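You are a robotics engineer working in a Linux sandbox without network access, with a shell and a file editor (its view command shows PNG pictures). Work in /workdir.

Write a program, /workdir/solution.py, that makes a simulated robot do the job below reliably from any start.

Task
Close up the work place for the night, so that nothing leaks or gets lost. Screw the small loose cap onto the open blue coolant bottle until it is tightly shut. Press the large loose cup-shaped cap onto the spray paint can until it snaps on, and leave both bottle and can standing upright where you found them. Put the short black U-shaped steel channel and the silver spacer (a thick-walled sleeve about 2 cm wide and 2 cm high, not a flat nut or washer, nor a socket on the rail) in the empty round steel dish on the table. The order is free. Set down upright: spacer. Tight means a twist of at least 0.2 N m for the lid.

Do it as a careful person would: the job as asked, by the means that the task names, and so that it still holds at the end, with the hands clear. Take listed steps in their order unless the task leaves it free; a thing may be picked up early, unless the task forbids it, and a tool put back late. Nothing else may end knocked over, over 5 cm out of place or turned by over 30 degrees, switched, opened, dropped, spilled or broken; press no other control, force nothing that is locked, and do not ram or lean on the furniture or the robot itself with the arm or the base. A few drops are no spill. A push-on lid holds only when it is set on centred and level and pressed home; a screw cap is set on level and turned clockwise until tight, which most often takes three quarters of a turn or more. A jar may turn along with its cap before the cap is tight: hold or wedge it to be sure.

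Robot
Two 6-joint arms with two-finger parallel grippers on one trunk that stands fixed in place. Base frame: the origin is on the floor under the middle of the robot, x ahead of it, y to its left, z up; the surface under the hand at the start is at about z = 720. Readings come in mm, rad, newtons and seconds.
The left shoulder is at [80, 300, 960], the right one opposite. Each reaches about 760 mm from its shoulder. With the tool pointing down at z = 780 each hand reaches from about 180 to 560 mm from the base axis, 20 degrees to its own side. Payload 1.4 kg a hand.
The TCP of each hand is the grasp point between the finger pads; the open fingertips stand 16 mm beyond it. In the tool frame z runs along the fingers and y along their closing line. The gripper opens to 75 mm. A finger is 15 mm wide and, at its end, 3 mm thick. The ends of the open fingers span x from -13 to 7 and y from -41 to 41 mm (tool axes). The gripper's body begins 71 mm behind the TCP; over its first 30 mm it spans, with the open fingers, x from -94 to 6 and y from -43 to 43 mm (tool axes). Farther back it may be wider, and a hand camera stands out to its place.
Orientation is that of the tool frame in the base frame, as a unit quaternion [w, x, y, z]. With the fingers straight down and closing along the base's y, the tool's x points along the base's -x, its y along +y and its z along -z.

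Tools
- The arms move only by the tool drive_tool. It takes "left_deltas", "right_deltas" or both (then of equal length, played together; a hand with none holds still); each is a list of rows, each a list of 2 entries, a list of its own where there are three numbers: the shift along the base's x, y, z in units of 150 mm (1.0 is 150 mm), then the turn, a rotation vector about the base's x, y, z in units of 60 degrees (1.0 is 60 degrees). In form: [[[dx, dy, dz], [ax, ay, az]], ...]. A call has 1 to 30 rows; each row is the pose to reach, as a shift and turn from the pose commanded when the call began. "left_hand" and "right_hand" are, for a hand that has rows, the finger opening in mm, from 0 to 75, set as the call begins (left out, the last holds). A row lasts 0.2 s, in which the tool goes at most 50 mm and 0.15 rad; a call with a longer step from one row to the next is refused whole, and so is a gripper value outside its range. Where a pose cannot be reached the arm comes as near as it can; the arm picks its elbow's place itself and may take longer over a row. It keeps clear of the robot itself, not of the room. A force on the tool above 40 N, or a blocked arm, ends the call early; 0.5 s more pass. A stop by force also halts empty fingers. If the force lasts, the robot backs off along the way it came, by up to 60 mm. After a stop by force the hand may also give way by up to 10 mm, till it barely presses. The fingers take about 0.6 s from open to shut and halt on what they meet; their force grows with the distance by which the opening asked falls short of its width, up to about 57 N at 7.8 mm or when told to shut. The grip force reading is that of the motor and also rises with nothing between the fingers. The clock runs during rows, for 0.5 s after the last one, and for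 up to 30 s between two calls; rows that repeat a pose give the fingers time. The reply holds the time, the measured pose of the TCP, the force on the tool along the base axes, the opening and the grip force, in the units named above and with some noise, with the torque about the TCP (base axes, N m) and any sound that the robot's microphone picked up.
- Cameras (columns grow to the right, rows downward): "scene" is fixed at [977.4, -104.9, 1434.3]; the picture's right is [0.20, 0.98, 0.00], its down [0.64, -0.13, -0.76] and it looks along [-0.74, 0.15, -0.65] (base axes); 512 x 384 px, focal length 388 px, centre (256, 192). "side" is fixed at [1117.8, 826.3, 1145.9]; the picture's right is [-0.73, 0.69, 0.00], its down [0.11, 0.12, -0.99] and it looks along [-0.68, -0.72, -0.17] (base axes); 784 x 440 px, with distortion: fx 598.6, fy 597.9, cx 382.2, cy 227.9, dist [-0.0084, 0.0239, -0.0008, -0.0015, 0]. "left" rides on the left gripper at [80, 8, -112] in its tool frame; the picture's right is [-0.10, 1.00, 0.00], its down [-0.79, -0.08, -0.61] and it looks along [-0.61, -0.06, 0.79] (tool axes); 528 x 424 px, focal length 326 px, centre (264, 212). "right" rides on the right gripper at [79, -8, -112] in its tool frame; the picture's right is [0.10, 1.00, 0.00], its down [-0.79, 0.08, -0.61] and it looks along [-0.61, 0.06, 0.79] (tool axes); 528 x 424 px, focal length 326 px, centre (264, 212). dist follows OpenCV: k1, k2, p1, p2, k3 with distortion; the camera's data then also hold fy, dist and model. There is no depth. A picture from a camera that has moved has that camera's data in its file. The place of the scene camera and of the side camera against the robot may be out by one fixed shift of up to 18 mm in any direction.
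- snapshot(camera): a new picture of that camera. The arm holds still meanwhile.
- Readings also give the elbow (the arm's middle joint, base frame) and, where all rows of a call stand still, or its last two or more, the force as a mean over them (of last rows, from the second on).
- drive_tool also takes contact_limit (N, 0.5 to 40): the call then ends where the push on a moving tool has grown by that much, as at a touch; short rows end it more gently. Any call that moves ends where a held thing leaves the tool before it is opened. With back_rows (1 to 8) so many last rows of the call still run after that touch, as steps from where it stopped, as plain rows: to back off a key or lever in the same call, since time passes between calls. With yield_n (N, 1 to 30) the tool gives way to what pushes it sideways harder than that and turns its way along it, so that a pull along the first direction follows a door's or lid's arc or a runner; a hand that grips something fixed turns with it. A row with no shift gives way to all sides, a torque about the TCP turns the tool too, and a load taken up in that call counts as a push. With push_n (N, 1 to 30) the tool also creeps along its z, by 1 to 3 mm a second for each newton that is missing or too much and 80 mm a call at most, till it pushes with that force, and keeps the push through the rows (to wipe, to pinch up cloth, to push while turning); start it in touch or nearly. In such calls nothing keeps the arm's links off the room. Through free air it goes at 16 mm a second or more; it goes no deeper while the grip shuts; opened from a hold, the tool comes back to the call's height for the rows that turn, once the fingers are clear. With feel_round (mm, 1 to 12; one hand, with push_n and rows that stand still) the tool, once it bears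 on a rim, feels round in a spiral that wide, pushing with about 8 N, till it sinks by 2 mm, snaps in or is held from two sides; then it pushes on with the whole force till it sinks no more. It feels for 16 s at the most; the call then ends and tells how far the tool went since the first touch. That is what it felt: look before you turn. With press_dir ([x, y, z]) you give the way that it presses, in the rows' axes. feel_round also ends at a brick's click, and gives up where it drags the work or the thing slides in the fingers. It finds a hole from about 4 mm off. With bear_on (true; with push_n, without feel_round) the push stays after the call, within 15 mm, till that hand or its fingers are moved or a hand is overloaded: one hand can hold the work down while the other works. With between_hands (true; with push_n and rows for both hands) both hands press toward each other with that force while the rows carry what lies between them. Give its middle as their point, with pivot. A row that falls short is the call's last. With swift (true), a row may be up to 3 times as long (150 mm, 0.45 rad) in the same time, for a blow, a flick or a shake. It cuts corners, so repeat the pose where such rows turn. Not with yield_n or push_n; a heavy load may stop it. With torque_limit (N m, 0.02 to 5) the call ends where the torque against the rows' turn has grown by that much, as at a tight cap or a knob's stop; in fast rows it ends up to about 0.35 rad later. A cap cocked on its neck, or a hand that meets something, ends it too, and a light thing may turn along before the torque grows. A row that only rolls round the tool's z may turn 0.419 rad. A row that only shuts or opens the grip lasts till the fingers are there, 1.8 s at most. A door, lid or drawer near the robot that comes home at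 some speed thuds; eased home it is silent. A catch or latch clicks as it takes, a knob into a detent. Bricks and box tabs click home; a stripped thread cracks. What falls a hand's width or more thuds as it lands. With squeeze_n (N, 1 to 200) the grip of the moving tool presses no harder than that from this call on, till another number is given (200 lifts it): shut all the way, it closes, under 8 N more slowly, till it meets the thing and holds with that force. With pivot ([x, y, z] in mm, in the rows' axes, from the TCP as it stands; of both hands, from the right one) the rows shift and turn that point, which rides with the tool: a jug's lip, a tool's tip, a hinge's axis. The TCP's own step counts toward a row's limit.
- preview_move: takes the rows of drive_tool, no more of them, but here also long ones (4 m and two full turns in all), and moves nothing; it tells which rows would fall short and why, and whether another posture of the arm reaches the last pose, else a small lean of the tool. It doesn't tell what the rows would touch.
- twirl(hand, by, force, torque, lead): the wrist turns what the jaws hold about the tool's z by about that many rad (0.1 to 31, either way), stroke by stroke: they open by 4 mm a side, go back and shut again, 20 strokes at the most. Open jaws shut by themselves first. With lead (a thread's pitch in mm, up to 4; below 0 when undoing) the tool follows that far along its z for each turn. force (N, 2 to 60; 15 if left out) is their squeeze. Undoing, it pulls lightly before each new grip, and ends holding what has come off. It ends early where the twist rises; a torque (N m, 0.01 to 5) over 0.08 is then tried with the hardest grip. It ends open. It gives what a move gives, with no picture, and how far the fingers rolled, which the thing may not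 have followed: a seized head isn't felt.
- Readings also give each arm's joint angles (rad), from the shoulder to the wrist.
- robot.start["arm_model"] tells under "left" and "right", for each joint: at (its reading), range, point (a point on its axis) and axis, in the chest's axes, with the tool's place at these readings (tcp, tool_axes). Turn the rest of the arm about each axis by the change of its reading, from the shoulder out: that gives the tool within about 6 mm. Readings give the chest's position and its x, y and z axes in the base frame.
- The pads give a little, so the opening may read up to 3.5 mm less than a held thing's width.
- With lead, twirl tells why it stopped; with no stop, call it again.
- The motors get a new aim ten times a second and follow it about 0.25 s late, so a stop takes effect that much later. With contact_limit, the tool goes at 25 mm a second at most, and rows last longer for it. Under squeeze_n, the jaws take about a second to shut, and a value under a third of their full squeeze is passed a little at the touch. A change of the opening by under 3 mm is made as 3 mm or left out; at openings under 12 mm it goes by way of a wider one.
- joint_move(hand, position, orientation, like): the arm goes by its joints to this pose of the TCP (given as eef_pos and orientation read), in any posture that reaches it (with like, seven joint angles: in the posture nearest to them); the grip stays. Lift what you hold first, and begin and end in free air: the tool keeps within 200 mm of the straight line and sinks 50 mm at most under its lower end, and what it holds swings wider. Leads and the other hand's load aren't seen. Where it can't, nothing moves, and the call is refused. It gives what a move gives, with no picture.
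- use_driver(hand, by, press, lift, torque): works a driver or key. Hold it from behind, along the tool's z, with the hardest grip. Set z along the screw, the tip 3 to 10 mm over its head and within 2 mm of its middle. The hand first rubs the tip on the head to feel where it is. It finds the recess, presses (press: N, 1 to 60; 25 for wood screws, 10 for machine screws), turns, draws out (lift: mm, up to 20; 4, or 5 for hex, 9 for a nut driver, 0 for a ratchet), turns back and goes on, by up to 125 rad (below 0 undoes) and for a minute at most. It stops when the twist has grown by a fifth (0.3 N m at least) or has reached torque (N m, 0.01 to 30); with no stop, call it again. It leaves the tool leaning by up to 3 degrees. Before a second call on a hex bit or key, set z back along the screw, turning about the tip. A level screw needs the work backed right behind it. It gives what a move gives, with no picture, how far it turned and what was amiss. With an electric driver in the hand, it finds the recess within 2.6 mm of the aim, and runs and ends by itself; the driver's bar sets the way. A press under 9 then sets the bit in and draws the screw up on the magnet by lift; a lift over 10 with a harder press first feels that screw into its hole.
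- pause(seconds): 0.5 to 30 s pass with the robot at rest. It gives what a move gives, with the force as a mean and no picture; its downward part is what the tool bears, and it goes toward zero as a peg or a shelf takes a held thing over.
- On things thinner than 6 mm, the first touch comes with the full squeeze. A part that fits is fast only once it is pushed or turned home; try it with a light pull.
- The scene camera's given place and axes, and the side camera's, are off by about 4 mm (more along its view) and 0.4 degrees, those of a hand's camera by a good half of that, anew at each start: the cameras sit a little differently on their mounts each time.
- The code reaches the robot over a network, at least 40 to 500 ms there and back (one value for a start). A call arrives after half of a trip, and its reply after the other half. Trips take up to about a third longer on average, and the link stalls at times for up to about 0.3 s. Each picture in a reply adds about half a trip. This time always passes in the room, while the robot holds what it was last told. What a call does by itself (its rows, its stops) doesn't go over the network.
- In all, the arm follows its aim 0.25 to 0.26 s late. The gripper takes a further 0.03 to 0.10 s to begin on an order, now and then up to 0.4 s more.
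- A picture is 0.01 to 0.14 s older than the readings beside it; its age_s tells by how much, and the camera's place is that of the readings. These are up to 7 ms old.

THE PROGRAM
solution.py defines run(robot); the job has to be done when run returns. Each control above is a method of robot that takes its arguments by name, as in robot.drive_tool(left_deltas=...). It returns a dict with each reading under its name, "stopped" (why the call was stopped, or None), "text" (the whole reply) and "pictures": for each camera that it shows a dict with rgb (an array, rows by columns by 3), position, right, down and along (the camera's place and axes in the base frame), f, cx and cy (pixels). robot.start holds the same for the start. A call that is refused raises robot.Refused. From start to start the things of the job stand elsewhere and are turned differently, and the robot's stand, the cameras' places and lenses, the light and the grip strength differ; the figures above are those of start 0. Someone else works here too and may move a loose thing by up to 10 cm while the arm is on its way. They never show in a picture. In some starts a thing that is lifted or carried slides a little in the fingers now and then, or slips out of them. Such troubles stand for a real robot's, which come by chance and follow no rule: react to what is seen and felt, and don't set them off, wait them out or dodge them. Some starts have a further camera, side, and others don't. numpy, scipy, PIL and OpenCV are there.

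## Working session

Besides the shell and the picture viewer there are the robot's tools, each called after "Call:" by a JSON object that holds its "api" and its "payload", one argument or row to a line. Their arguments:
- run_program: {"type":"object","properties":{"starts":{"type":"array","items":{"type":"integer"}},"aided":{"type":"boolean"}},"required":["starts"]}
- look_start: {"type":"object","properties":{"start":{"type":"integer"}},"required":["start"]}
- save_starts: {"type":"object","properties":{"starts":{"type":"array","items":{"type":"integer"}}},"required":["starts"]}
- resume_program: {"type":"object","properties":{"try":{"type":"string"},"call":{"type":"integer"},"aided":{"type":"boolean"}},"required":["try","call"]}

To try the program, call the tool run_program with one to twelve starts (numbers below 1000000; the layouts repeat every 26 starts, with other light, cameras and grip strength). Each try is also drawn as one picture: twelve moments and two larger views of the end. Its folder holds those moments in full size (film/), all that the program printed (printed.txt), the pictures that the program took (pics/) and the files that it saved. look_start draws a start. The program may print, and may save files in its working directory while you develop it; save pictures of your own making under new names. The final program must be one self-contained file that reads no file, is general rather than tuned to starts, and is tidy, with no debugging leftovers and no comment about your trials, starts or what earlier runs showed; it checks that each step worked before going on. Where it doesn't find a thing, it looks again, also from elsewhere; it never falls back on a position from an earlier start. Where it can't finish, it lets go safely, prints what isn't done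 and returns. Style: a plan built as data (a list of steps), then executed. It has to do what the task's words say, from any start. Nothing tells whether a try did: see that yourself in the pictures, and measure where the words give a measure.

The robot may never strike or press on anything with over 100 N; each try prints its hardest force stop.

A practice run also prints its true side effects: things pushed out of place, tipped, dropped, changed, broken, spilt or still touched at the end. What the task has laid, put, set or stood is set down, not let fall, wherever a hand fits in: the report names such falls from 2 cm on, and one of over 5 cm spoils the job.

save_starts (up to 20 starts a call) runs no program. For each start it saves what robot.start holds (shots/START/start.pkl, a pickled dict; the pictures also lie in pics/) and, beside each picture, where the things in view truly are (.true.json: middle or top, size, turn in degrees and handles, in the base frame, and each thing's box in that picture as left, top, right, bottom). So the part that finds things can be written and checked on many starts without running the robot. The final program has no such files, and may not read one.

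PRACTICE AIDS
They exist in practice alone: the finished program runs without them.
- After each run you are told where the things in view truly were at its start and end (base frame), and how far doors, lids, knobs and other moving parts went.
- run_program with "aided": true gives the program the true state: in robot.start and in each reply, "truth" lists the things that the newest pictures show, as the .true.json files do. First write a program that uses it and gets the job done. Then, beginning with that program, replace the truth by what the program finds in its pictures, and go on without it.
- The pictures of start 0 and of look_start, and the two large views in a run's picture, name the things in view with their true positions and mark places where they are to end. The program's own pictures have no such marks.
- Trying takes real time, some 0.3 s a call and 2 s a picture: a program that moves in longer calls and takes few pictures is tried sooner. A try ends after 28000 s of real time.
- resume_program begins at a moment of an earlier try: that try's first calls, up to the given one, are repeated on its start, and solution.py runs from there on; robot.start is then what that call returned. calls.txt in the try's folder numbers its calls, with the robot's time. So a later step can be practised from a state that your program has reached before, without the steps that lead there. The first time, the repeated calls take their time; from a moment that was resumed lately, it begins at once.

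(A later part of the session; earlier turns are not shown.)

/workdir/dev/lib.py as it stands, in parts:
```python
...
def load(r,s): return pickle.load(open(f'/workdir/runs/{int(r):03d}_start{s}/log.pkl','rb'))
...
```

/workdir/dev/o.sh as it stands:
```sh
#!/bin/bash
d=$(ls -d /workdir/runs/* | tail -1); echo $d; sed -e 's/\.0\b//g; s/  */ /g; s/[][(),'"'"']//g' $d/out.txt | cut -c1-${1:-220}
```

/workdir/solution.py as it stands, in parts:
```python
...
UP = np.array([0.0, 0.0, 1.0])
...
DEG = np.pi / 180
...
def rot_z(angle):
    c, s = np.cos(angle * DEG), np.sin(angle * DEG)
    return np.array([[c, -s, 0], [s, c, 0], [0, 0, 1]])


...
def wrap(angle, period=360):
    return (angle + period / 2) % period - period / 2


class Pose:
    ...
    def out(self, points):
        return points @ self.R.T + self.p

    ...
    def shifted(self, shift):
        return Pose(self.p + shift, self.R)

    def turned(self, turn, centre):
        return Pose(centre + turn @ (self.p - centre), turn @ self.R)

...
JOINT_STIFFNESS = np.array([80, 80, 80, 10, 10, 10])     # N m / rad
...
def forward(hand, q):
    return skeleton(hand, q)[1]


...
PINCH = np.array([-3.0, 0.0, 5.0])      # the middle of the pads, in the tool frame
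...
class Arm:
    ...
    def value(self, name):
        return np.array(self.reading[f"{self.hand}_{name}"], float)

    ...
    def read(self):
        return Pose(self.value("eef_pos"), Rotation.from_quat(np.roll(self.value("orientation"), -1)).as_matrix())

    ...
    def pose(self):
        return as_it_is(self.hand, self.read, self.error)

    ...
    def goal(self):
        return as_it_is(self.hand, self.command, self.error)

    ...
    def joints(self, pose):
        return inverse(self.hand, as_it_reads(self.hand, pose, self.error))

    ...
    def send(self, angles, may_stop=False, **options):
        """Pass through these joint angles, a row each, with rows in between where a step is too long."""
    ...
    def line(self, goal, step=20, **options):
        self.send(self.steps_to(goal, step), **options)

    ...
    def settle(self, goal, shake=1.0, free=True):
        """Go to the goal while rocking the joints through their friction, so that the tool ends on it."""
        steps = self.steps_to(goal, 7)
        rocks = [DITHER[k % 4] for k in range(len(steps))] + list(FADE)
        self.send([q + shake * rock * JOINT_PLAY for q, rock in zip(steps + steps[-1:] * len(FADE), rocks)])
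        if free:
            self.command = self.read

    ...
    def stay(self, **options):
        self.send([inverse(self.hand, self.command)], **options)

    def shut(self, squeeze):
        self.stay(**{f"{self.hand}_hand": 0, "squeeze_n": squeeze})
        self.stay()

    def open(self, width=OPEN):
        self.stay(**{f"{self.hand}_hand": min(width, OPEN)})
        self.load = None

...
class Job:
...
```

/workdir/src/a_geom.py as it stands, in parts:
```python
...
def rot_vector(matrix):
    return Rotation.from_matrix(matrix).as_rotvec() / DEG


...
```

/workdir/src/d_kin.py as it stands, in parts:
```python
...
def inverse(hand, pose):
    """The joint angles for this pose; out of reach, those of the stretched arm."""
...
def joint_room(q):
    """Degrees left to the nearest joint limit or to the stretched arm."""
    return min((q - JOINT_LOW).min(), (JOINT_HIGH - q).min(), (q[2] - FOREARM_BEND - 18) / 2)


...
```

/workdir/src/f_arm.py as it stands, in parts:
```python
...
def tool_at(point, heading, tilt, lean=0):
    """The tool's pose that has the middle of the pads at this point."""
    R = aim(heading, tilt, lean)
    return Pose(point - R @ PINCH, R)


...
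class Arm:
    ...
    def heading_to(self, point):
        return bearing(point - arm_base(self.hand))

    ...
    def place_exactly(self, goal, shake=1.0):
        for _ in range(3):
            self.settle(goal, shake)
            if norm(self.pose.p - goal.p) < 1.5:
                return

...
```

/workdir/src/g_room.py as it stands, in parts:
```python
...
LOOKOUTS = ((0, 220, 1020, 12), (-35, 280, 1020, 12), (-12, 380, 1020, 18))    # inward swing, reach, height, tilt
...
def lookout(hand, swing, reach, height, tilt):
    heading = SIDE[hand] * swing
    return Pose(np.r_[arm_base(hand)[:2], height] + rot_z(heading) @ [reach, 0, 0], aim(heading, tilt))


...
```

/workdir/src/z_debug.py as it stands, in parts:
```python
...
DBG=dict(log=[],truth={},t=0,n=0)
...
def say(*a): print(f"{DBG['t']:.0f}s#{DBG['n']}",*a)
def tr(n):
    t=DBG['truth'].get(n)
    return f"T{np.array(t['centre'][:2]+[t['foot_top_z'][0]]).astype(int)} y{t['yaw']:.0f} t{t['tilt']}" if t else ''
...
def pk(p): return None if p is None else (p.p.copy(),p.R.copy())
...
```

```bash
cd /workdir; mkdir -p exp; cat > dev/ex.sh <<'E'
#!/bin/bash
# build an experiment: the sources, then exp/$1.py defining run, then the debug wrapper
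cd /workdir; cat src/[a-y]_*.py exp/$1.py src/z_debug.py > solution.py; python -c "import ast;ast.parse(open('solution.py').read())"
E
chmod +x dev/ex.sh
cat > exp/e1.py <<'E'

def pressed(arm, pose, force):
    q = arm.joints(pose)
    drops = [forward(arm.hand, q).p[2] - forward(arm.hand, q + 0.01 * axis).p[2] for axis in np.eye(6)]
    return q + force * np.array(drops) / 1000 / (0.01 * DEG) / JOINT_STIFFNESS / DEG
def run(robot):
    job=Job(robot); L,R=job.left,job.right
    L.error=np.array([-1.7,.3,3.9,1,.3,3.2]); R.error=np.array([2.9,-3.8,-2.3,-.5,.4,3.8])
    R.open(); R.stay(); R.line(R.goal.shifted(-rot_z(26)@[70,0,0]),step=12); R.line(R.goal.shifted([0,-60,0]))
    say(tr('cap'),tr('bottle'))
    seat=L.pose; axis=seat.out(PINCH); F=15; turned=0
    for s in range(5):
        L.shut(45)
        L.send([pressed(L,seat,F*k) for k in (.3,.6,1,1)])
        for a in range(15,91,15):
            L.send([pressed(L,seat.turned(rot_z(-b),axis),F) for b in (a-10,a-5,a)])
            say(s,a,'lag',round(wrap(L.pose.yaw-seat.yaw+a),1),L.value('wrist_force'),round(L.value('torque')[2],2),tr('cap'),tr('bottle'))
        L.send([pressed(L,seat.turned(rot_z(-86),axis),0)]*2)
        L.open(56); seat=seat.shifted(-UP*.7); L.line(seat); L.settle(seat,.7,False)
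E
dev/ex.sh e1
```

```text
(no output)
```

Call:
{"api": "resume_program", "payload": {
  "try": "018_start0",
  "call": 124,
  "aided": true
}}

```text
start 0: the program ran to its end; ended at 425 s after 69 calls; force stops 0; side effects: spacer tipped; motor oil tipped; spacer on the floor; motor oil was pushed out of place; spacer was dropped, not set down; motor oil/cap was dropped, not set down; picture: runs/019_start0/film.png
truly, at the start (base frame, mm): coolant bottle middle [430.0, 225.0, 831.0], turned -151.0 degrees; spray can middle [346.0, -219.0, 809.0], turned -113.0 degrees; steel channel middle [333.0, -127.0, 733.0], turned 113.0 degrees; dish top [562.0, -40.0, 734.0], turned 83.0 degrees; steel spacer middle [349.0, -12.0, 730.0], turned -147.0 degrees; lid middle [520.0, -220.0, 746.0], turned -90.0 degrees; cross screwdriver middle [615.0, -400.0, 735.0], turned -86.0 degrees; lid middle [540.0, 200.0, 731.0], turned -90.0 degrees; flat screwdriver middle [665.0, -420.0, 735.0], turned -83.0 degrees; washer middle [600.0, 290.0, 721.0], turned -90.0 degrees; washer middle [600.0, 350.0, 721.0], turned -90.0 degrees; steel parts dish middle [562.0, -40.0, 741.0], turned 83.0 degrees; washer middle [608.0, 320.0, 721.0], turned -90.0 degrees; nut middle [607.0, 454.0, 724.0], turned -40.0 degrees; nut middle [601.0, 482.0, 724.0], turned -65.0 degrees; sponge middle [750.0, -330.0, 736.0]
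truly, at the end (base frame, mm): coolant bottle middle [542.0, 263.0, 749.0], turned 105.0 degrees; spray can middle [346.0, -219.0, 809.0], turned -113.0 degrees; steel channel middle [556.0, -44.0, 747.0], turned 118.0 degrees; dish top [562.0, -40.0, 734.0], turned 83.0 degrees; steel spacer middle [411.0, -3.0, 10.0], turned 98.0 degrees; washer middle [600.0, 293.0, 721.0], turned -100.0 degrees; washer middle [608.0, 320.0, 721.0], turned -90.0 degrees; steel parts dish middle [562.0, -40.0, 741.0], turned 83.0 degrees; lid middle [644.0, 290.0, 749.0], turned 105.0 degrees; washer middle [600.0, 350.0, 721.0], turned -90.0 degrees; lid middle [346.0, -219.0, 893.0], turned -111.0 degrees; nut middle [607.0, 454.0, 724.0], turned -40.0 degrees; nut middle [601.0, 482.0, 724.0], turned -65.0 degrees; nut middle [595.0, 510.0, 724.0], turned -90.0 degrees; hex key middle [730.0, 430.0, 722.0], turned -140.0 degrees; large washer middle [831.0, 268.0, 943.0], turned -82.0 degrees
```

```bash
cd /workdir; dev/o.sh
```

```text
/workdir/runs/019_start0
306s#4 T432 225 928 y-19 t1 T431 224 720 y-153 t1
311s#8 0 15 lag 0.7 -2. 0.1 24.7 0.02 T433 223 927 y-33 t1 T432 223 720 y-153 t1
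313s#9 0 30 lag 1 -4.2 0.3 24.9 0.07 T433 222 927 y-47 t1 T432 223 720 y-154 t1
314s#10 0 45 lag 1.5 -1.5 0. 27.  0.09 T432 222 927 y-62 t1 T432 223 720 y-154 t0
316s#11 0 60 lag 1.8 -2.1 1.5 25.7 0.1 T432 223 927 y-76 t0 T432 223 720 y-155 t0
317s#12 0 75 lag 1.7 -1.7 0.3 26.  0.13 T432 223 926 y-91 t0 T432 223 720 y-155 t0
318s#13 0 90 lag 1.3  0.5 -0.2 25.6 0.13 T431 223 926 y-107 t1 T432 223 720 y-156 t0
335s#21 1 15 lag 2 -2.1 1.3 14.7 0.17 T434 229 927 y-130 t0 T434 229 720 y-179 t0
336s#22 1 30 lag 1.7 -1.2 -0.3 14.1 0.21 T435 224 927 y-146 t0 T435 224 720 y165 t0
337s#23 1 45 lag 1.8  0.8 -0.6 15.7 0.23 T434 219 927 y-161 t0 T434 219 720 y150 t0
339s#24 1 60 lag 1.8  0. -0.4 15.  0.26 T431 216 927 y-176 t0 T431 216 720 y135 t0
340s#25 1 75 lag 1.7  1. -0.5 16.2 0.17 T427 213 927 y169 t0 T427 213 720 y120 t0
342s#26 1 90 lag 1.3  2. -2.4 17.9 0.22 T420 209 927 y153 t0 T421 209 720 y104 t0
354s#31 | heard: thud
358s#34 2 15 lag 0.5 2.3 0.5 0.8 -0.03 T644 290 721 y105 t90 T542 263 719 y105 t90
360s#35 2 30 lag 1.1 -0.9 1.4 0.6 0.03 T644 290 721 y105 t90 T542 263 719 y105 t90
361s#36 2 45 lag 1.2  0.9 0.3 -0.5 0.06 T644 290 721 y105 t90 T542 263 719 y105 t90
362s#37 2 60 lag 1.4 -2. 0.3 0.7 0.05 T644 290 721 y105 t90 T542 263 719 y105 t90
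364s#38 2 75 lag 1.2 -2.7 0.5 0.4 0.05 T644 290 721 y105 t90 T542 263 719 y105 t90
365s#39 2 90 lag 1.5  3. -0.6 0.3 0.05 T644 290 721 y105 t90 T542 263 719 y105 t90
382s#47 3 15 lag 1 -2.7 0.5 0.2 0.05 T644 290 721 y105 t90 T542 263 719 y105 t90
384s#48 3 30 lag 0.8 0.7 0.9 0.1 0.05 T644 290 721 y105 t90 T542 263 719 y105 t90
385s#49 3 45 lag 1 -7.5 2.4 -1.7 0.08 T644 290 721 y105 t90 T542 263 719 y105 t90
386s#50 3 60 lag 1.4 -1.7 1.7 -0.9 0.06 T644 290 721 y105 t90 T542 263 719 y105 t90
388s#51 3 75 lag 1.4 -1.3 -0.3 -0.5 0.05 T644 290 721 y105 t90 T542 263 719 y105 t90
389s#52 3 90 lag 1.3 -3.9 0.4 -0.7 0.07 T644 290 721 y105 t90 T542 263 719 y105 t90
407s#60 4 15 lag 0.6  1.2 1.4 -0.9 -0.03 T644 290 721 y105 t90 T542 263 719 y105 t90
408s#61 4 30 lag 1.3 -0.4 0.5 -0.1 0.04 T644 290 721 y105 t90 T542 263 719 y105 t90
410s#62 4 45 lag 0.9 -2.3 1.5 -1.1 0.07 T644 290 721 y105 t90 T542 263 719 y105 t90
411s#63 4 60 lag 1.4 -0.2 -0.2 0.7 0.04 T644 290 721 y105 t90 T542 263 719 y105 t90
412s#64 4 75 lag 1.2 -4.7 1.4 -1.1 0.03 T644 290 721 y105 t90 T542 263 719 y105 t90
414s#65 4 90 lag 1.6  0.2 0.8 -0.4 0.06 T644 290 721 y105 t90 T542 263 719 y105 t90
425s#69 end; cpu 1
```

```bash
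cd /workdir; cat > exp/e2.py <<'E'

def run(robot):
    job=Job(robot); L,R=job.left,job.right
    L.error=np.array([-1.7,.3,3.9,1,.3,3.2]); R.error=np.array([2.9,-3.8,-2.3,-.5,.4,3.8])
    seat=L.pose; axis=seat.out(PINCH); r0=R.pose
    def rep(s,a):
        R.reading=L.reading
        say(s,a,'lag',round(wrap(L.pose.yaw-seat.yaw+a),1),(L.pose.out(PINCH)-axis).round(),L.value('wrist_force').round(),round(L.value('torque')[2],2),'R',(R.pose.p-r0.p).round(),round(rot_vector(R.pose.R@r0.R.T)[2],1),round(R.value('torque')[2],2),R.width,tr('cap'),tr('bottle'))
    for s in range(3):
        for a in range(10,91,10) if s else (45,90):
            L.line(seat.turned(rot_z(-a),axis)); rep(s,a)
        L.line(seat.turned(rot_z(-82),axis)); rep(s,82)
        L.open(56); seat=seat.shifted(-UP*.7); L.line(seat); L.settle(seat,.7,False); rep(s,0); L.shut(40)
E
dev/ex.sh e2
```

```text
(no output)
```

Call:
{"api": "resume_program", "payload": {
  "try": "018_start0",
  "call": 124,
  "aided": true
}}

```text
start 0: the program ran to its end; ended at 368 s after 38 calls; force stops 0; side effects: spacer tipped; spacer on the floor; motor oil is still touched; spacer was dropped, not set down; picture: runs/020_start0/film.png
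truly, at the start (base frame, mm): coolant bottle middle [430.0, 225.0, 831.0], turned -151.0 degrees; spray can middle [346.0, -219.0, 809.0], turned -113.0 degrees; steel channel middle [333.0, -127.0, 733.0], turned 113.0 degrees; dish top [562.0, -40.0, 734.0], turned 83.0 degrees; steel spacer middle [349.0, -12.0, 730.0], turned -147.0 degrees; lid middle [520.0, -220.0, 746.0], turned -90.0 degrees; cross screwdriver middle [615.0, -400.0, 735.0], turned -86.0 degrees; lid middle [540.0, 200.0, 731.0], turned -90.0 degrees; flat screwdriver middle [665.0, -420.0, 735.0], turned -83.0 degrees; washer middle [600.0, 290.0, 721.0], turned -90.0 degrees; washer middle [600.0, 350.0, 721.0], turned -90.0 degrees; steel parts dish middle [562.0, -40.0, 741.0], turned 83.0 degrees; washer middle [608.0, 320.0, 721.0], turned -90.0 degrees; nut middle [607.0, 454.0, 724.0], turned -40.0 degrees; nut middle [601.0, 482.0, 724.0], turned -65.0 degrees; sponge middle [750.0, -330.0, 736.0]
truly, at the end (base frame, mm): coolant bottle middle [429.0, 223.0, 831.0], turned -157.0 degrees; spray can middle [346.0, -219.0, 809.0], turned -113.0 degrees; steel channel middle [556.0, -44.0, 747.0], turned 118.0 degrees; dish top [562.0, -40.0, 734.0], turned 83.0 degrees; lid middle [429.0, 224.0, 936.0], turned 102.0 degrees; washer middle [600.0, 290.0, 721.0], turned -90.0 degrees; washer middle [608.0, 320.0, 721.0], turned -90.0 degrees; washer middle [600.0, 350.0, 721.0], turned -90.0 degrees; steel parts dish middle [562.0, -40.0, 741.0], turned 83.0 degrees; nut middle [607.0, 454.0, 724.0], turned -40.0 degrees; nut middle [601.0, 482.0, 724.0], turned -65.0 degrees; nut middle [595.0, 510.0, 724.0], turned -90.0 degrees; hex key middle [730.0, 430.0, 722.0], turned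 -140.0 degrees; long tube offcut middle [767.0, 55.0, 728.0], turned -90.0 degrees; large washer middle [831.0, 268.0, 943.0], turned -82.0 degrees; big bolt middle [832.0, 267.0, 949.0], turned -82.0 degrees
```

```bash
cd /workdir; dev/o.sh
```

```text
/workdir/runs/020_start0
303s#1 0 45 lag 1.6  2. -2. -0.  1. 1. 14. 0.11 R -0. -0. -0. -0.6 0.01 55.4 T431 223 927 y-62 t0 T431 223 720 y-153 t0
306s#2 0 90 lag 0.7  3. -2. -1.  2. -0. 15. 0.1 R -0. -0. -0. -0.4 -0.04 55.1 T430 224 926 y-108 t1 T430 224 720 y-153 t0
307s#3 0 82 lag -1  3. -1. -1.  4. -0. 13. -0.12 R -0. -0. 0. -0.4 0 55.1 T430 224 927 y-102 t1 T430 224 720 y-153 t0
316s#6 0 0 lag 0.2  -5. 3. -30. -1. -0. 2. 0.06 R -0. -0. 0. -0.3 0 55.1 T430 225 927 y-102 t0 T430 224 720 y-153 t0
320s#9 1 10 lag 4.2  -7. -2. -23. -3. -1. 4. 0.5 R -0. -0. -0. -0.7 -0.42 54.4 T430 224 927 y-106 t0 T430 224 720 y-155 t0
321s#10 1 20 lag 4.6  -7. 1. -23.  3. -3. 5. 0.62 R -0. -1. -0. -0.5 -0.48 54.4 T430 224 926 y-115 t0 T430 224 720 y-155 t0
323s#11 1 30 lag 4.8  -8. 1. -22. -0. -2. 4. 0.68 R -0. -1. -0. -0.7 -0.51 54.4 T430 224 926 y-123 t0 T430 223 720 y-155 t0
324s#12 1 40 lag 5.4 -10. 3. -22. -3. 0. 3. 0.75 R -1. -1. 0. -0.9 -0.58 54.7 T428 224 926 y-130 t1 T429 223 720 y-156 t1
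326s#13 1 50 lag 1.8  -9. 6. -22. -1. 0. 4. 0.16 R -2. -1. 0. -0.9 -0.13 55.1 T428 224 926 y-143 t1 T429 223 720 y-156 t1
327s#14 1 60 lag 1.9  -7. 7. -21. 3. 0. 5. 0.16 R -2. -1. 0. -1 -0.07 55.1 T428 224 926 y-153 t1 T429 223 720 y-156 t1
328s#15 1 70 lag 3  -5. 8. -21.  2. -0. 5. 0.32 R -2. -1. 0. -0.8 -0.31 55.1 T428 224 926 y-162 t1 T429 223 720 y-156 t1
329s#16 1 80 lag 2  -3. 8. -21. 5. 0. 6. 0.18 R -2. -1. 0. -1 -0.2 55.1 T427 224 926 y-173 t1 T429 223 720 y-156 t1
330s#17 1 90 lag 1.5  -0. 8. -21. 4. 0. 6. 0.18 R -2. -0. 0. -0.8 -0.15 55.1 T427 224 926 y177 t1 T429 223 720 y-156 t1
331s#18 1 82 lag -0.5  -2. 8. -21. -2. 2. 2. -0.09 R -2. -0. 0. -0.8 0.08 55.1 T427 224 926 y-178 t1 T429 223 720 y-156 t1
341s#21 1 0 lag 0.2  -5. 3. -31. 0. 0. 0. 0.01 R -2. -0. 0. -0.7 -0.08 55.1 T428 225 926 y-177 t1 T429 224 720 y-156 t1
345s#24 2 10 lag 4.4  -6. -2. -23. -4. 0. 4. 0.64 R -1. -0. -0. -0.8 -0.5 55.1 T429 224 926 y178 t0 T429 224 720 y-156 t0
346s#25 2 20 lag 4  -7. -1. -22. -1. -2. 6. 0.47 R -1. -0. -0. -0.7 -0.4 54.7 T429 224 926 y166 t0 T430 224 720 y-156 t0
347s#26 2 30 lag 4.6  -8. 1. -22.  4. -3. 6. 0.62 R -1. -1. -0. -1 -0.47 54.7 T430 223 925 y159 t0 T430 223 720 y-156 t0
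348s#27 2 40 lag 2.8 -10. 4. -21. -3. 1. 4. 0.13 R -2. -0. 0. -1 -0.13 55.1 T427 224 926 y148 t1 T428 223 720 y-157 t1
349s#28 2 50 lag 1.9  -8. 5. -21.  5. -1. 8. 0.17 R -2. -0. 0. -1 -0.13 55.1 T427 224 925 y137 t1 T429 223 720 y-157 t1
351s#29 2 60 lag 2.8  -6. 5. -21.  1. -0. 5. 0.28 R -2. -1. -0. -1.2 -0.22 55.4 T427 224 925 y128 t1 T429 223 720 y-157 t1
352s#30 2 70 lag 2.6  -5. 6. -21. 0. 0. 5. 0.16 R -2. -1. 0. -1 -0.15 55.4 T427 224 925 y118 t1 T429 223 720 y-157 t1
353s#31 2 80 lag 2.4  -3. 7. -21. 4. 0. 7. 0.25 R -2. -1. 0. -1 -0.19 55.4 T427 224 925 y108 t1 T428 223 720 y-157 t1
354s#32 2 90 lag 1.6  -1. 7. -21. 1. 0. 5. 0.2 R -2. -1. 0. -1.1 -0.18 55.4 T426 224 925 y97 t1 T428 223 720 y-157 t1
356s#33 2 82 lag -1  -3. 7. -20. 5. 0. 5. -0.16 R -2. -0. 0. -1 0.09 55.4 T426 224 925 y102 t1 T428 223 720 y-157 t1
365s#36 2 0 lag 0.1  -6. 3. -32. -0. 1. -0. 0 R -1. -0. 0. -0.7 -0.06 55.4 T427 225 925 y103 t1 T429 224 720 y-157 t1
368s#38 end; cpu 1
```

```bash
cd /workdir; cat > exp/e1.py <<'E'

def pressed(arm, pose, force):
    q = arm.joints(pose)
    drops = [forward(arm.hand, q).p[2] - forward(arm.hand, q + 0.01 * axis).p[2] for axis in np.eye(6)]
    return q + force * np.array(drops) / 1000 / (0.01 * DEG) / JOINT_STIFFNESS / DEG
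def run(robot):
    job=Job(robot); L,R=job.left,job.right
    L.error=np.array([-1.7,.3,3.9,1,.3,3.2]); R.error=np.array([2.9,-3.8,-2.3,-.5,.4,3.8])
    say(L.value('wrist_force'),L.read.p)
    c=L.read
    L.reading=robot.joint_move(hand='left',position=L.value('eef_pos').tolist(),orientation=L.value('orientation').tolist(),like=L.value('joint angles').tolist())
    L.command=c
    say(L.value('wrist_force'),L.read.p,tr('cap'),tr('bottle'))
    R.open(); R.stay(); R.line(R.goal.shifted(-rot_z(26)@[60,0,0]),step=12); R.line(R.goal.shifted([20,-60,0]))
    say(tr('cap'),tr('bottle'))
    seat=L.pose; axis=seat.out(PINCH); F=20; turned=0
    for s in range(4):
        L.shut(45)
        L.send([pressed(L,seat,F*k) for k in (.3,.6,1,1)])
        for a in range(30 if s<2 else 10,91,30 if s<2 else 10):
            L.send([pressed(L,seat.turned(rot_z(-b),axis),F) for b in range(a-(25 if s<2 else 5),a+1,5)])
            say(s,a,'lag',round(wrap(L.pose.yaw-seat.yaw+a),1),(L.pose.out(PINCH)-axis).round(),L.value('wrist_force').round(),round(L.value('torque')[2],2),tr('cap'),tr('bottle'))
        L.send([pressed(L,seat.turned(rot_z(-86),axis),0)]*2)
        L.open(56); seat=seat.shifted(-UP*.7); L.line(seat); L.settle(seat,.7,False); say((L.pose.out(PINCH)-axis).round(),tr('cap'),tr('bottle'))
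E
dev/ex.sh e1
```

```text
(no output)
```

Call:
{"api": "resume_program", "payload": {
  "try": "018_start0",
  "call": 124,
  "aided": true
}}

```text
start 0: the program ran to its end; ended at 400 s after 57 calls; force stops 0; side effects: spacer tipped; spacer on the floor; spacer was dropped, not set down; picture: runs/021_start0/film.png
truly, at the start (base frame, mm): coolant bottle middle [430.0, 225.0, 831.0], turned -151.0 degrees; spray can middle [346.0, -219.0, 809.0], turned -113.0 degrees; steel channel middle [333.0, -127.0, 733.0], turned 113.0 degrees; dish top [562.0, -40.0, 734.0], turned 83.0 degrees; steel spacer middle [349.0, -12.0, 730.0], turned -147.0 degrees; lid middle [520.0, -220.0, 746.0], turned -90.0 degrees; cross screwdriver middle [615.0, -400.0, 735.0], turned -86.0 degrees; lid middle [540.0, 200.0, 731.0], turned -90.0 degrees; flat screwdriver middle [665.0, -420.0, 735.0], turned -83.0 degrees; washer middle [600.0, 290.0, 721.0], turned -90.0 degrees; washer middle [600.0, 350.0, 721.0], turned -90.0 degrees; steel parts dish middle [562.0, -40.0, 741.0], turned 83.0 degrees; washer middle [608.0, 320.0, 721.0], turned -90.0 degrees; nut middle [607.0, 454.0, 724.0], turned -40.0 degrees; nut middle [601.0, 482.0, 724.0], turned -65.0 degrees; sponge middle [750.0, -330.0, 736.0]
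truly, at the end (base frame, mm): coolant bottle middle [423.0, 231.0, 832.0], turned 118.0 degrees; spray can middle [346.0, -219.0, 809.0], turned -113.0 degrees; steel channel middle [556.0, -44.0, 747.0], turned 118.0 degrees; dish top [562.0, -40.0, 734.0], turned 83.0 degrees; lid middle [423.0, 231.0, 936.0], turned -5.0 degrees; steel parts dish middle [562.0, -40.0, 741.0], turned 83.0 degrees; washer middle [600.0, 290.0, 721.0], turned -90.0 degrees; washer middle [608.0, 320.0, 721.0], turned -90.0 degrees; washer middle [600.0, 350.0, 721.0], turned -90.0 degrees; lid middle [346.0, -219.0, 893.0], turned -111.0 degrees; nut middle [607.0, 454.0, 724.0], turned -40.0 degrees; nut middle [601.0, 482.0, 724.0], turned -65.0 degrees; nut middle [595.0, 510.0, 724.0], turned -90.0 degrees; long tube offcut middle [767.0, 55.0, 728.0], turned -90.0 degrees; large washer middle [831.0, 268.0, 943.0], turned -82.0 degrees; big bolt middle [832.0, 267.0, 949.0], turned -82.0 degrees
```

```bash
cd /workdir; dev/o.sh
```

```text
/workdir/runs/021_start0
0s#0 -6.1 -0.9 10.1 426.2 225.1 947.6
302s#1 -0.8 -0.2 0.7 426.3 224.7 949.6 T432 225 928 y-19 t1 T431 224 720 y-153 t1
308s#5 T432 225 928 y-19 t1 T431 224 720 y-153 t1
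314s#9 0 30 lag 0.3 -0. -1. -3. -4. 1. 16. 0.1 T431 223 927 y-48 t0 T431 223 720 y-153 t0
316s#10 0 60 lag 0.5  2. -2. -3. -2. 0. 18. 0.14 T431 223 927 y-78 t0 T431 223 720 y-153 t0
317s#11 0 90 lag 0.6  3. -2. -4. -2. 1. 16. 0.07 T431 223 926 y-108 t0 T431 223 720 y-153 t0
328s#15 -0. 0. -3. T431 223 927 y-106 t0 T431 223 720 y-152 t0
334s#19 1 30 lag 0.6  0. 1. -6. -3. -0. 18. 0.1 T430 225 926 y-135 t1 T431 224 720 y-153 t0
336s#20 1 60 lag 0.3  2. -0. -6. -3. -0. 16. 0.06 T431 225 926 y-165 t0 T430 224 720 y-154 t0
338s#21 1 90 lag -0.1  3. -1. -6. -5. -0. 16. 0.06 T431 225 925 y164 t0 T430 224 720 y-154 t0
349s#25  0. -0. -2. T422 225 926 y168 t0 T422 225 720 y-151 t0
354s#29 2 10 lag 0.7 -1. -1. -5. -1. -1. 18. 0.09 T422 225 925 y159 t0 T422 225 720 y-151 t0
355s#30 2 20 lag 0.9 -1. -2. -5. -3. -0. 16. 0.12 T422 225 925 y149 t0 T422 225 720 y-151 t0
357s#31 2 30 lag 1 -1. -3. -5. -2. -2. 18. 0.12 T421 225 925 y139 t0 T422 225 720 y-151 t0
358s#32 2 40 lag 0.7 -1. -4. -5.  1. -1. 20. 0.07 T422 225 925 y128 t0 T422 225 720 y-151 t0
359s#33 2 50 lag 0.6 -1. -4. -5. -6. -1. 16. 0.1 T421 226 925 y118 t0 T421 225 720 y-152 t0
360s#34 2 60 lag 0.2 -1. -5. -5. -5. -2. 16. 0.09 T422 226 925 y108 t1 T421 226 720 y-152 t0
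361s#35 2 70 lag 0.5 -2. -5. -5. -3. -2. 17. 0.1 T422 227 925 y98 t1 T421 227 720 y-153 t0
363s#36 2 80 lag 0.5 -3. -2. -5. -2. -2. 18. 0.09 T421 232 925 y88 t1 T420 232 720 y-163 t1
364s#37 2 90 lag 0.9 -3. 1. -5. -5. 1. 17. 0.11 T423 236 925 y79 t1 T422 237 720 y-171 t1
374s#41 -1. -0. -2. T420 234 925 y82 t1 T420 235 720 y-168 t1
380s#45 3 10 lag 1.2  0. 1. -5.  3. -1. 20. 0.16 T424 227 924 y73 t2 T423 231 720 y-176 t2
381s#46 3 20 lag 1.5  2. -2. -5. -1. -0. 18. 0.13 T425 226 925 y63 t2 T426 229 720 y174 t1
382s#47 3 30 lag 1.6  3. -5. -5. -0. 1. 16. 0.1 T426 224 925 y53 t1 T427 225 720 y164 t0
383s#48 3 40 lag 1.7  2. -5. -6. -2. -0. 16. 0.22 T426 224 925 y43 t0 T426 224 720 y159 t0
384s#49 3 50 lag 1.6  1. -6. -6. -1. -0. 17. 0.2 T425 225 925 y33 t0 T425 225 720 y153 t0
386s#50 3 60 lag 1.8 -1. -6. -6. -0. -1. 17. 0.23 T423 226 925 y23 t0 T423 226 720 y144 t0
387s#51 3 70 lag 1.7 -2. -5. -6. -1. -0. 17. 0.19 T423 228 925 y13 t0 T423 228 720 y134 t0
388s#52 3 80 lag 1.8 -4. -4. -6. -3. -1. 16. 0.23 T422 229 925 y3 t0 T422 229 720 y126 t0
389s#53 3 90 lag 1.6 -3. -2. -6.  1. -1. 18. 0.26 T423 231 925 y-7 t0 T423 231 720 y116 t0
400s#57 -2. 1. -4. T423 231 925 y-5 t0 T423 231 720 y118 t0
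400s#57 end; cpu 1
```

```bash
cd /workdir; cat > exp/e2.py <<'E'

def run(robot):
    job=Job(robot); L,R=job.left,job.right
    L.error=np.array([-1.7,.3,3.9,1,.3,3.2]); R.error=np.array([2.9,-3.8,-2.3,-.5,.4,3.8])
    c=L.read
    L.reading=robot.joint_move(hand='left',position=L.value('eef_pos').tolist(),orientation=L.value('orientation').tolist(),like=L.value('joint angles').tolist())
    L.command=c
    seat=L.goal; axis=seat.out(PINCH); r0=R.pose
    def rep(s,a):
        R.reading=L.reading
        say(s,a,'lag',round(wrap(L.pose.yaw-seat.yaw+a),1),(L.pose.out(PINCH)-axis).round(),L.value('wrist_force').round(),round(L.value('torque')[2],2),L.width,'R',(R.pose.p-r0.p).round(),round(rot_vector(R.pose.R@r0.R.T)[2],1),round(R.value('torque')[2],2),tr('cap'),tr('bottle'))
    for s in range(4):
        for a in range(10,91,10) if s>1 else (45,90):
            L.line(seat.turned(rot_z(-a),axis)); rep(s,a)
        L.line(seat.turned(rot_z(-82),axis))
        L.open(68); seat=seat.shifted(-UP*.7); L.line(seat); L.settle(seat,.7,False); rep(s,0); L.shut(30)
E
dev/ex.sh e2
```

```text
(no output)
```

Call:
{"api": "resume_program", "payload": {
  "try": "018_start0",
  "call": 124,
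  "aided": true
}}

```text
start 0: the program ran to its end; ended at 388 s after 47 calls; force stops 0; side effects: spacer tipped; spacer on the floor; motor oil is still touched; motor oil/cap is still touched; spacer was dropped, not set down; picture: runs/022_start0/film.png
truly, at the start (base frame, mm): coolant bottle middle [430.0, 225.0, 831.0], turned -151.0 degrees; spray can middle [346.0, -219.0, 809.0], turned -113.0 degrees; steel channel middle [333.0, -127.0, 733.0], turned 113.0 degrees; dish top [562.0, -40.0, 734.0], turned 83.0 degrees; steel spacer middle [349.0, -12.0, 730.0], turned -147.0 degrees; lid middle [520.0, -220.0, 746.0], turned -90.0 degrees; cross screwdriver middle [615.0, -400.0, 735.0], turned -86.0 degrees; lid middle [540.0, 200.0, 731.0], turned -90.0 degrees; flat screwdriver middle [665.0, -420.0, 735.0], turned -83.0 degrees; washer middle [600.0, 290.0, 721.0], turned -90.0 degrees; washer middle [600.0, 350.0, 721.0], turned -90.0 degrees; steel parts dish middle [562.0, -40.0, 741.0], turned 83.0 degrees; washer middle [608.0, 320.0, 721.0], turned -90.0 degrees; nut middle [607.0, 454.0, 724.0], turned -40.0 degrees; nut middle [601.0, 482.0, 724.0], turned -65.0 degrees; sponge middle [750.0, -330.0, 736.0]
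truly, at the end (base frame, mm): coolant bottle middle [430.0, 223.0, 832.0], turned -157.0 degrees; spray can middle [346.0, -219.0, 809.0], turned -113.0 degrees; steel channel middle [556.0, -44.0, 747.0], turned 118.0 degrees; dish top [562.0, -40.0, 734.0], turned 83.0 degrees; lid middle [430.0, 226.0, 936.0], turned 67.0 degrees; washer middle [600.0, 290.0, 721.0], turned -90.0 degrees; washer middle [608.0, 320.0, 721.0], turned -90.0 degrees; washer middle [600.0, 350.0, 721.0], turned -90.0 degrees; steel parts dish middle [562.0, -40.0, 741.0], turned 83.0 degrees; nut middle [607.0, 454.0, 724.0], turned -40.0 degrees; nut middle [601.0, 482.0, 724.0], turned -65.0 degrees; nut middle [595.0, 510.0, 724.0], turned -90.0 degrees; hex key middle [730.0, 430.0, 722.0], turned -140.0 degrees; long tube offcut middle [767.0, 55.0, 728.0], turned -90.0 degrees; large washer middle [831.0, 268.0, 943.0], turned -82.0 degrees; big bolt middle [832.0, 267.0, 949.0], turned -82.0 degrees
```

```bash
cd /workdir; dev/o.sh
```

```text
/workdir/runs/022_start0
304s#2 0 45 lag 0.7 2. 0. 1.  0. -0. -1. 0.15 38.8 R  0. -0. 0. -0.2 0.04 T432 224 927 y-63 t0 T431 224 720 y-153 t0
307s#3 0 90 lag 0.1  4. -2. 1. 0. 0. 2. 0.07 38.8 R  0. -0. -0. -0.3 0.04 T431 224 927 y-108 t0 T431 224 720 y-153 t0
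317s#7 0 0 lag -0 -0. -0. -2.  3. -1. 1. 0.01 67.7 R  0. -0. -0. -0.3 0.03 T431 224 927 y-101 t0 T431 224 720 y-153 t0
323s#10 1 45 lag 0.7  1. -0. -3. -2. -0. -2. 0.08 38.4 R 0. 0. 0. -0.2 0 T431 224 927 y-145 t0 T431 224 721 y-153 t0
326s#11 1 90 lag 0.1  3. -1. -3. -5. 2. -0. 0.06 38.4 R 0. 1. 1. -0.1 0.02 T431 225 927 y169 t0 T431 225 721 y-153 t0
336s#15 1 0 lag -0.2 -1. -1. -3. -2. 0. -2. -0.03 68.3 R -0. 0. 0. -0.2 0.04 T431 225 926 y176 t0 T431 224 720 y-153 t0
340s#18 2 10 lag 0.5 -0. -0. -2. -2. 0. -0. 0.12 38.8 R -0. 0. 0. -0.2 0.07 T431 225 926 y167 t0 T431 224 720 y-153 t0
342s#19 2 20 lag 0.5  0. 0. -2. -6. 1. 0. 0.09 38.8 R -0. 0. 0. -0.3 0.04 T431 225 926 y157 t0 T431 224 720 y-153 t0
343s#20 2 30 lag 0.7  1. 0. -2. -8. 2. 0. 0.1 38.8 R -0. 0. 0. -0.4 0.01 T431 224 926 y147 t0 T431 224 721 y-153 t0
344s#21 2 40 lag 0.5  1. -1. -1. -2. 1. -1. 0.09 38.8 R -0. 0. 0. -0.4 0.01 T431 224 926 y137 t0 T431 224 721 y-154 t0
345s#22 2 50 lag 0.3  2. 0. -2. -5. 0. 1. 0.09 38.8 R -0. 0. 0. -0.4 0 T431 224 926 y127 t0 T431 224 721 y-154 t0
346s#23 2 60 lag 0.7  2. -1. -2. -5. 1. 0. 0.1 38.8 R -0. 0. 0. -0.4 0.02 T431 224 926 y117 t0 T431 224 721 y-154 t0
348s#24 2 70 lag 0.4  3. -0. -2.  2. -0. -1. 0.1 38.8 R -0. 0. 1. -0.4 -0.03 T431 224 926 y107 t0 T431 225 721 y-154 t0
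349s#25 2 80 lag 0.4  3. -1. -2. -4. -0. 0. 0.15 38.8 R 0. 0. 1. -0.4 -0.04 T431 224 926 y97 t0 T431 225 721 y-154 t0
350s#26 2 90 lag 1.2  3. -1. -2. -5. -0. 0. 0.25 38.8 R 0. 0. 1. -0.4 -0.13 T431 224 926 y88 t0 T431 224 721 y-154 t0
360s#30 2 0 lag -0 -1. -0. -4. -0. 0. -0. 0.02 67.7 R -0. 0. 0. -0.4 0 T431 224 925 y93 t0 T431 224 720 y-154 t0
365s#33 3 10 lag 1.8 -1. -1. -4. -3. -0. 1. 0.3 39.1 R  0. -0. 0. -0.5 -0.11 T431 224 925 y85 t0 T431 224 720 y-154 t0
366s#34 3 20 lag 2.6 -0. -1. -4. -6. 0. 0. 0.4 39.1 R  1. -1. 0. -0.7 -0.26 T431 224 925 y76 t1 T432 223 720 y-154 t1
367s#35 3 30 lag 4  1. -2. -4. -6. -1. -0. 0.74 39.1 R  2. -4. 1. -1.5 -0.55 T432 222 925 y68 t2 T434 220 720 y-156 t2
368s#36 3 40 lag 3.8  3. -2. -3. -4. -1. -1. 0.71 38.8 R  1. -4. 1. -1.2 -0.49 T431 224 925 y68 t2 T433 220 720 y-156 t2
369s#37 3 50 lag 5.3  4. -5. -3.  5. -3. -1. 0.96 38.8 R  2. -4. 1. -1.6 -0.7 T430 223 925 y66 t3 T433 218 720 y-158 t3
371s#38 3 60 lag 4  5. -5. -3. -6. -1. -1. 0.76 38.8 R  1. -4. 1. -1.5 -0.66 T429 224 924 y66 t3 T432 219 720 y-158 t3
372s#39 3 70 lag 3.3  3. -4. -3. -6. -1. -0. 0.69 38.4 R  0. -4. 1. -1.5 -0.54 T430 224 924 y66 t3 T431 220 720 y-158 t3
373s#40 3 80 lag 4  3. -3. -3. -4. -1. -0. 0.82 38.8 R  1. -4. 2. -2 -0.67 T431 223 925 y65 t3 T432 218 720 y-159 t3
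374s#41 3 90 lag 4.3  3. -2. -3. -3. -2. 0. 0.82 38.8 R  1. -5. 2. -2.4 -0.61 T431 223 925 y65 t3 T433 218 720 y-159 t3
384s#45 3 0 lag -0 -1. 0. -5. -3. -0. -2. 0.02 67.7 R -0. -1. 1. -0.8 -0.03 T430 226 925 y67 t2 T430 223 719 y-157 t2
388s#47 end; cpu 1
```

```bash
cd /workdir; cat > exp/e3.py <<'E'

def run(robot):
    job=Job(robot); L,R=job.left,job.right
    L.error=np.array([-1.7,.3,3.9,1,.3,3.2]); R.error=np.array([2.9,-3.8,-2.3,-.5,.4,3.8])
    c=L.read
    L.reading=robot.joint_move(hand='left',position=L.value('eef_pos').tolist(),orientation=L.value('orientation').tolist(),like=L.value('joint angles').tolist())
    L.command=c; L.settle(L.goal); L.settle(L.goal)
    T=DBG['truth']
    def ft(n): return np.array(T[n]['centre'][:2]+[T[n]['foot_top_z'][0]],float)
    base=L.pose.shifted(ft('bottle')+UP*208-ft('cap'))
    for d,a in ((3,0),(3,90),(5,180),(5,270),(7,0),(7,90),(7,180),(7,270)):
        s=base.shifted(rot_z(a)@[d,0,0])
        L.place_exactly(s.shifted(UP*27)); o=ft('cap')-ft('bottle')
        L.settle(s.shifted(-UP*6),free=False)
        say(d,a,'from',o,'res',L.pose.p-s.p,L.value('wrist_force'),tr('cap'),tr('bottle'))
        L.line(s.shifted(UP*35),step=8)
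    def prev(arm,pose):
        row=[((pose.p-arm.command.p)/150).tolist(),(rot_vector(pose.R@arm.command.R.T)/60).tolist()]
        r=robot.robot.preview_move(**{arm.hand+'_deltas':[row]}); print(list(r.keys()),r['text'][:600])
    prev(L,base.shifted(UP*10)); prev(L,base.shifted(-UP*60)); prev(R,R.read.shifted([-90,-40,0]))
E
dev/ex.sh e3
```

```text
(no output)
```

Call:
{"api": "resume_program", "payload": {
  "try": "018_start0",
  "call": 122,
  "aided": true
}}

```text
start 0: the program ran to its end; ended at 390 s after 35 calls; force stops 0; side effects: spacer tipped; spacer on the floor; motor oil is still touched; motor oil/cap is still touched; spacer was dropped, not set down; picture: runs/023_start0/film.png
truly, at the start (base frame, mm): coolant bottle middle [430.0, 225.0, 831.0], turned -151.0 degrees; spray can middle [346.0, -219.0, 809.0], turned -113.0 degrees; steel channel middle [333.0, -127.0, 733.0], turned 113.0 degrees; dish top [562.0, -40.0, 734.0], turned 83.0 degrees; steel spacer middle [349.0, -12.0, 730.0], turned -147.0 degrees; lid middle [520.0, -220.0, 746.0], turned -90.0 degrees; cross screwdriver middle [615.0, -400.0, 735.0], turned -86.0 degrees; lid middle [540.0, 200.0, 731.0], turned -90.0 degrees; flat screwdriver middle [665.0, -420.0, 735.0], turned -83.0 degrees; washer middle [600.0, 290.0, 721.0], turned -90.0 degrees; washer middle [600.0, 350.0, 721.0], turned -90.0 degrees; steel parts dish middle [562.0, -40.0, 741.0], turned 83.0 degrees; washer middle [608.0, 320.0, 721.0], turned -90.0 degrees; nut middle [607.0, 454.0, 724.0], turned -40.0 degrees; nut middle [601.0, 482.0, 724.0], turned -65.0 degrees; sponge middle [750.0, -330.0, 736.0]
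truly, at the end (base frame, mm): coolant bottle middle [432.0, 223.0, 832.0], turned -152.0 degrees; spray can middle [346.0, -219.0, 809.0], turned -113.0 degrees; steel channel middle [556.0, -44.0, 747.0], turned 118.0 degrees; dish top [562.0, -40.0, 734.0], turned 83.0 degrees; steel spacer middle [411.0, -3.0, 10.0], turned 98.0 degrees; lid middle [432.0, 216.0, 977.0], turned -20.0 degrees; washer middle [600.0, 290.0, 721.0], turned -90.0 degrees; washer middle [608.0, 320.0, 721.0], turned -90.0 degrees; washer middle [600.0, 350.0, 721.0], turned -90.0 degrees; steel parts dish middle [562.0, -40.0, 741.0], turned 83.0 degrees; nut middle [607.0, 454.0, 724.0], turned -40.0 degrees; nut middle [601.0, 482.0, 724.0], turned -65.0 degrees; nut middle [595.0, 510.0, 724.0], turned -90.0 degrees; hex key middle [730.0, 430.0, 722.0], turned -140.0 degrees; long tube offcut middle [767.0, 55.0, 728.0], turned -90.0 degrees; large washer middle [831.0, 268.0, 943.0], turned -82.0 degrees
```

```bash
cd /workdir; dev/o.sh 700
```

```text
/workdir/runs/023_start0
294s#5 3 0 from  3. -1. 234. res  0.8 0.4 14.1 -1.9 -0.3 7.7 T437 224 943 y-18 t2 T432 222 720 y-151 t0
305s#8 3 90 from  2. 3. 235. res  2. -0.3 13.2 -2.6 0.9 7.2 T434 225 943 y-18 t1 T432 223 720 y-151 t0
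323s#13 5 180 from  -4. -1. 232. res  1.7 0.6 13.3 0.2 0.1 8.2 T429 223 943 y-20 t1 T432 223 720 y-152 t0
338s#17 5 270 from  0. -6. 235. res  1.6 0.1 13.3 -0.6 -0.4 8.2 T434 217 943 y-20 t0 T432 223 720 y-152 t0
348s#20 7 0 from  7. 0. 233. res  1.9 0.2 13.6  2.3 -0.9 9.2 T441 223 943 y-20 t1 T432 223 720 y-152 t0
366s#25 7 90 from  0. 7. 235. res  1.5 -0.2 13.1 -3.8 1. 5.3 T434 230 943 y-20 t0 T432 223 720 y-152 t0
377s#28 7 180 from  -7. 0. 236. res  1.2 0.2 13.1  0.3 -0.2 9.1 T427 223 943 y-20 t0 T432 223 720 y-152 t0
387s#31 7 270 from  0. -8. 234. res  0.7 0.1 13.2 0.4 0.5 8.  T433 217 943 y-20 t0 T432 223 720 y-152 t0
stopped text every row is in reach truth pictures every row is in reach
stopped text left hand would fall short truth pictures left hand would fall short: row 1 row 1: the arm would meet the other arm; short by 17 mm and 0.017 rad; no clear posture reaches the last pose from here; it does with the tool turned by -0.262 -0.017 -0.052 rad about the base axes
stopped text every row is in reach truth pictures every row is in reach
389s#32 end; cpu 1
```

```bash
cd /workdir; cat > exp/e4.py <<'E'

def run(robot):
    job=Job(robot); L,R=job.left,job.right
    for a in (L,R): a.line(a.goal.shifted(60*UP)); a.line(lookout(a.hand,*LOOKOUTS[0]))
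    rng=np.random.default_rng(0); out=[]
    def rows(arm,poses): return [[((p.p-arm.command.p)/150).tolist(),(rot_vector(p.R@arm.command.R.T)/60).tolist()] for p in poses]
    def prev(**k):
        try: return robot.robot.preview_move(**k)['text']
        except robot.Refused as e: return 'REF '+str(e)
    while len(out)<260:
        p=np.array([rng.uniform(250,450),rng.uniform(-100,300),rng.uniform(740,900)]); h=R.heading_to(p)+rng.uniform(-55,40)
        P=tool_at(p,h,rng.choice([20,35,50,60,70,80,88]))
        if joint_room(inverse('right',P))<2: continue
        far=tool_at(np.r_[480,p[1]-80,p[2]+30],R.heading_to(np.r_[480,p[1]-80,0]),60)
        out.append(('body',pk(P),prev(right_deltas=rows(R,[far,P]))))
    while len(out)<560:
        b=np.array([rng.uniform(380,520),rng.uniform(80,260),720]); h=R.heading_to(b)+rng.uniform(-35,35)
        t,z=[(70,110),(80,125),(60,95),(88,135),(50,80)][rng.integers(5)]
        H=tool_at(b+UP*z-rot_z(h)@[30,0,0],h,t)
        C=tool_at(b+UP*rng.uniform(215,230),L.heading_to(b)+rng.uniform(-100,100),rng.choice([10,20,30,40]))
        if min(joint_room(inverse('right',H)),joint_room(inverse('left',C)),joint_room(inverse('left',C.shifted(UP*70))))<2: continue
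        far=tool_at(np.r_[480,0,900],R.heading_to(np.r_[480,0,0]),60)
        out.append(('arms',pk(H),pk(C),prev(right_deltas=rows(R,[far,H,H,H]),left_deltas=rows(L,[L.command.shifted([0,60,0]),L.command.shifted([0,60,0]),C.shifted(UP*70),C]))))
    pickle.dump(out,open('probe.pkl','wb'))
E
dev/ex.sh e4
```

```text
(no output)
```

Call:
{"api": "run_program", "payload": {
  "starts": [0],
  "aided": true
}}

```text
start 0: the program ran to its end; ended at 166 s after 564 calls; force stops 0; side effects: none; picture: runs/024_start0/film.png
truly, at the start (base frame, mm): coolant bottle middle [430.0, 225.0, 831.0], turned -151.0 degrees; spray can middle [346.0, -219.0, 809.0], turned -113.0 degrees; steel channel middle [333.0, -127.0, 733.0], turned 113.0 degrees; dish top [562.0, -40.0, 734.0], turned 83.0 degrees; steel spacer middle [349.0, -12.0, 730.0], turned -147.0 degrees; lid middle [520.0, -220.0, 746.0], turned -90.0 degrees; cross screwdriver middle [615.0, -400.0, 735.0], turned -86.0 degrees; lid middle [540.0, 200.0, 731.0], turned -90.0 degrees; flat screwdriver middle [665.0, -420.0, 735.0], turned -83.0 degrees; washer middle [600.0, 290.0, 721.0], turned -90.0 degrees; washer middle [600.0, 350.0, 721.0], turned -90.0 degrees; steel parts dish middle [562.0, -40.0, 741.0], turned 83.0 degrees; washer middle [608.0, 320.0, 721.0], turned -90.0 degrees; nut middle [607.0, 454.0, 724.0], turned -40.0 degrees; nut middle [601.0, 482.0, 724.0], turned -65.0 degrees; sponge middle [750.0, -330.0, 736.0]
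truly, at the end (base frame, mm): coolant bottle middle [430.0, 225.0, 831.0], turned -151.0 degrees; spray can middle [346.0, -219.0, 809.0], turned -113.0 degrees; steel channel middle [333.0, -127.0, 733.0], turned 113.0 degrees; dish top [562.0, -40.0, 734.0], turned 83.0 degrees; steel spacer middle [349.0, -12.0, 730.0], turned -147.0 degrees; lid middle [520.0, -220.0, 746.0], turned -90.0 degrees; lid middle [540.0, 200.0, 731.0], turned -90.0 degrees; washer middle [600.0, 290.0, 721.0], turned -90.0 degrees; washer middle [600.0, 350.0, 721.0], turned -90.0 degrees; washer middle [608.0, 320.0, 721.0], turned -90.0 degrees
```

```bash
cd /workdir; dev/o.sh; python - <<'E'
import pickle,re,collections,glob
o=pickle.load(open(sorted(glob.glob('/workdir/runs/*/probe.pkl'))[-1],'rb'))
c=collections.Counter((e[0],re.sub(r'short by [\d.]+ mm and [\d.]+ rad|; (no clear|another|it does).*','',e[-1])[:200]) for e in o)
for k,v in c.most_common(25): print(v,k)
E
```

```text
/workdir/runs/024_start0
7s#4 end; cpu 1
237 ('arms', 'every row is in reach')
220 ('body', 'every row is in reach')
63 ('arms', 'left hand would fall short: row 4 (row 4: the arm would meet the other arm; ')
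33 ('body', "right hand would fall short: row 2 (row 2: the arm would meet the robot's body; ")
7 ('body', 'right hand would fall short: row 2 (row 2: the arm would meet the other arm; ')
```

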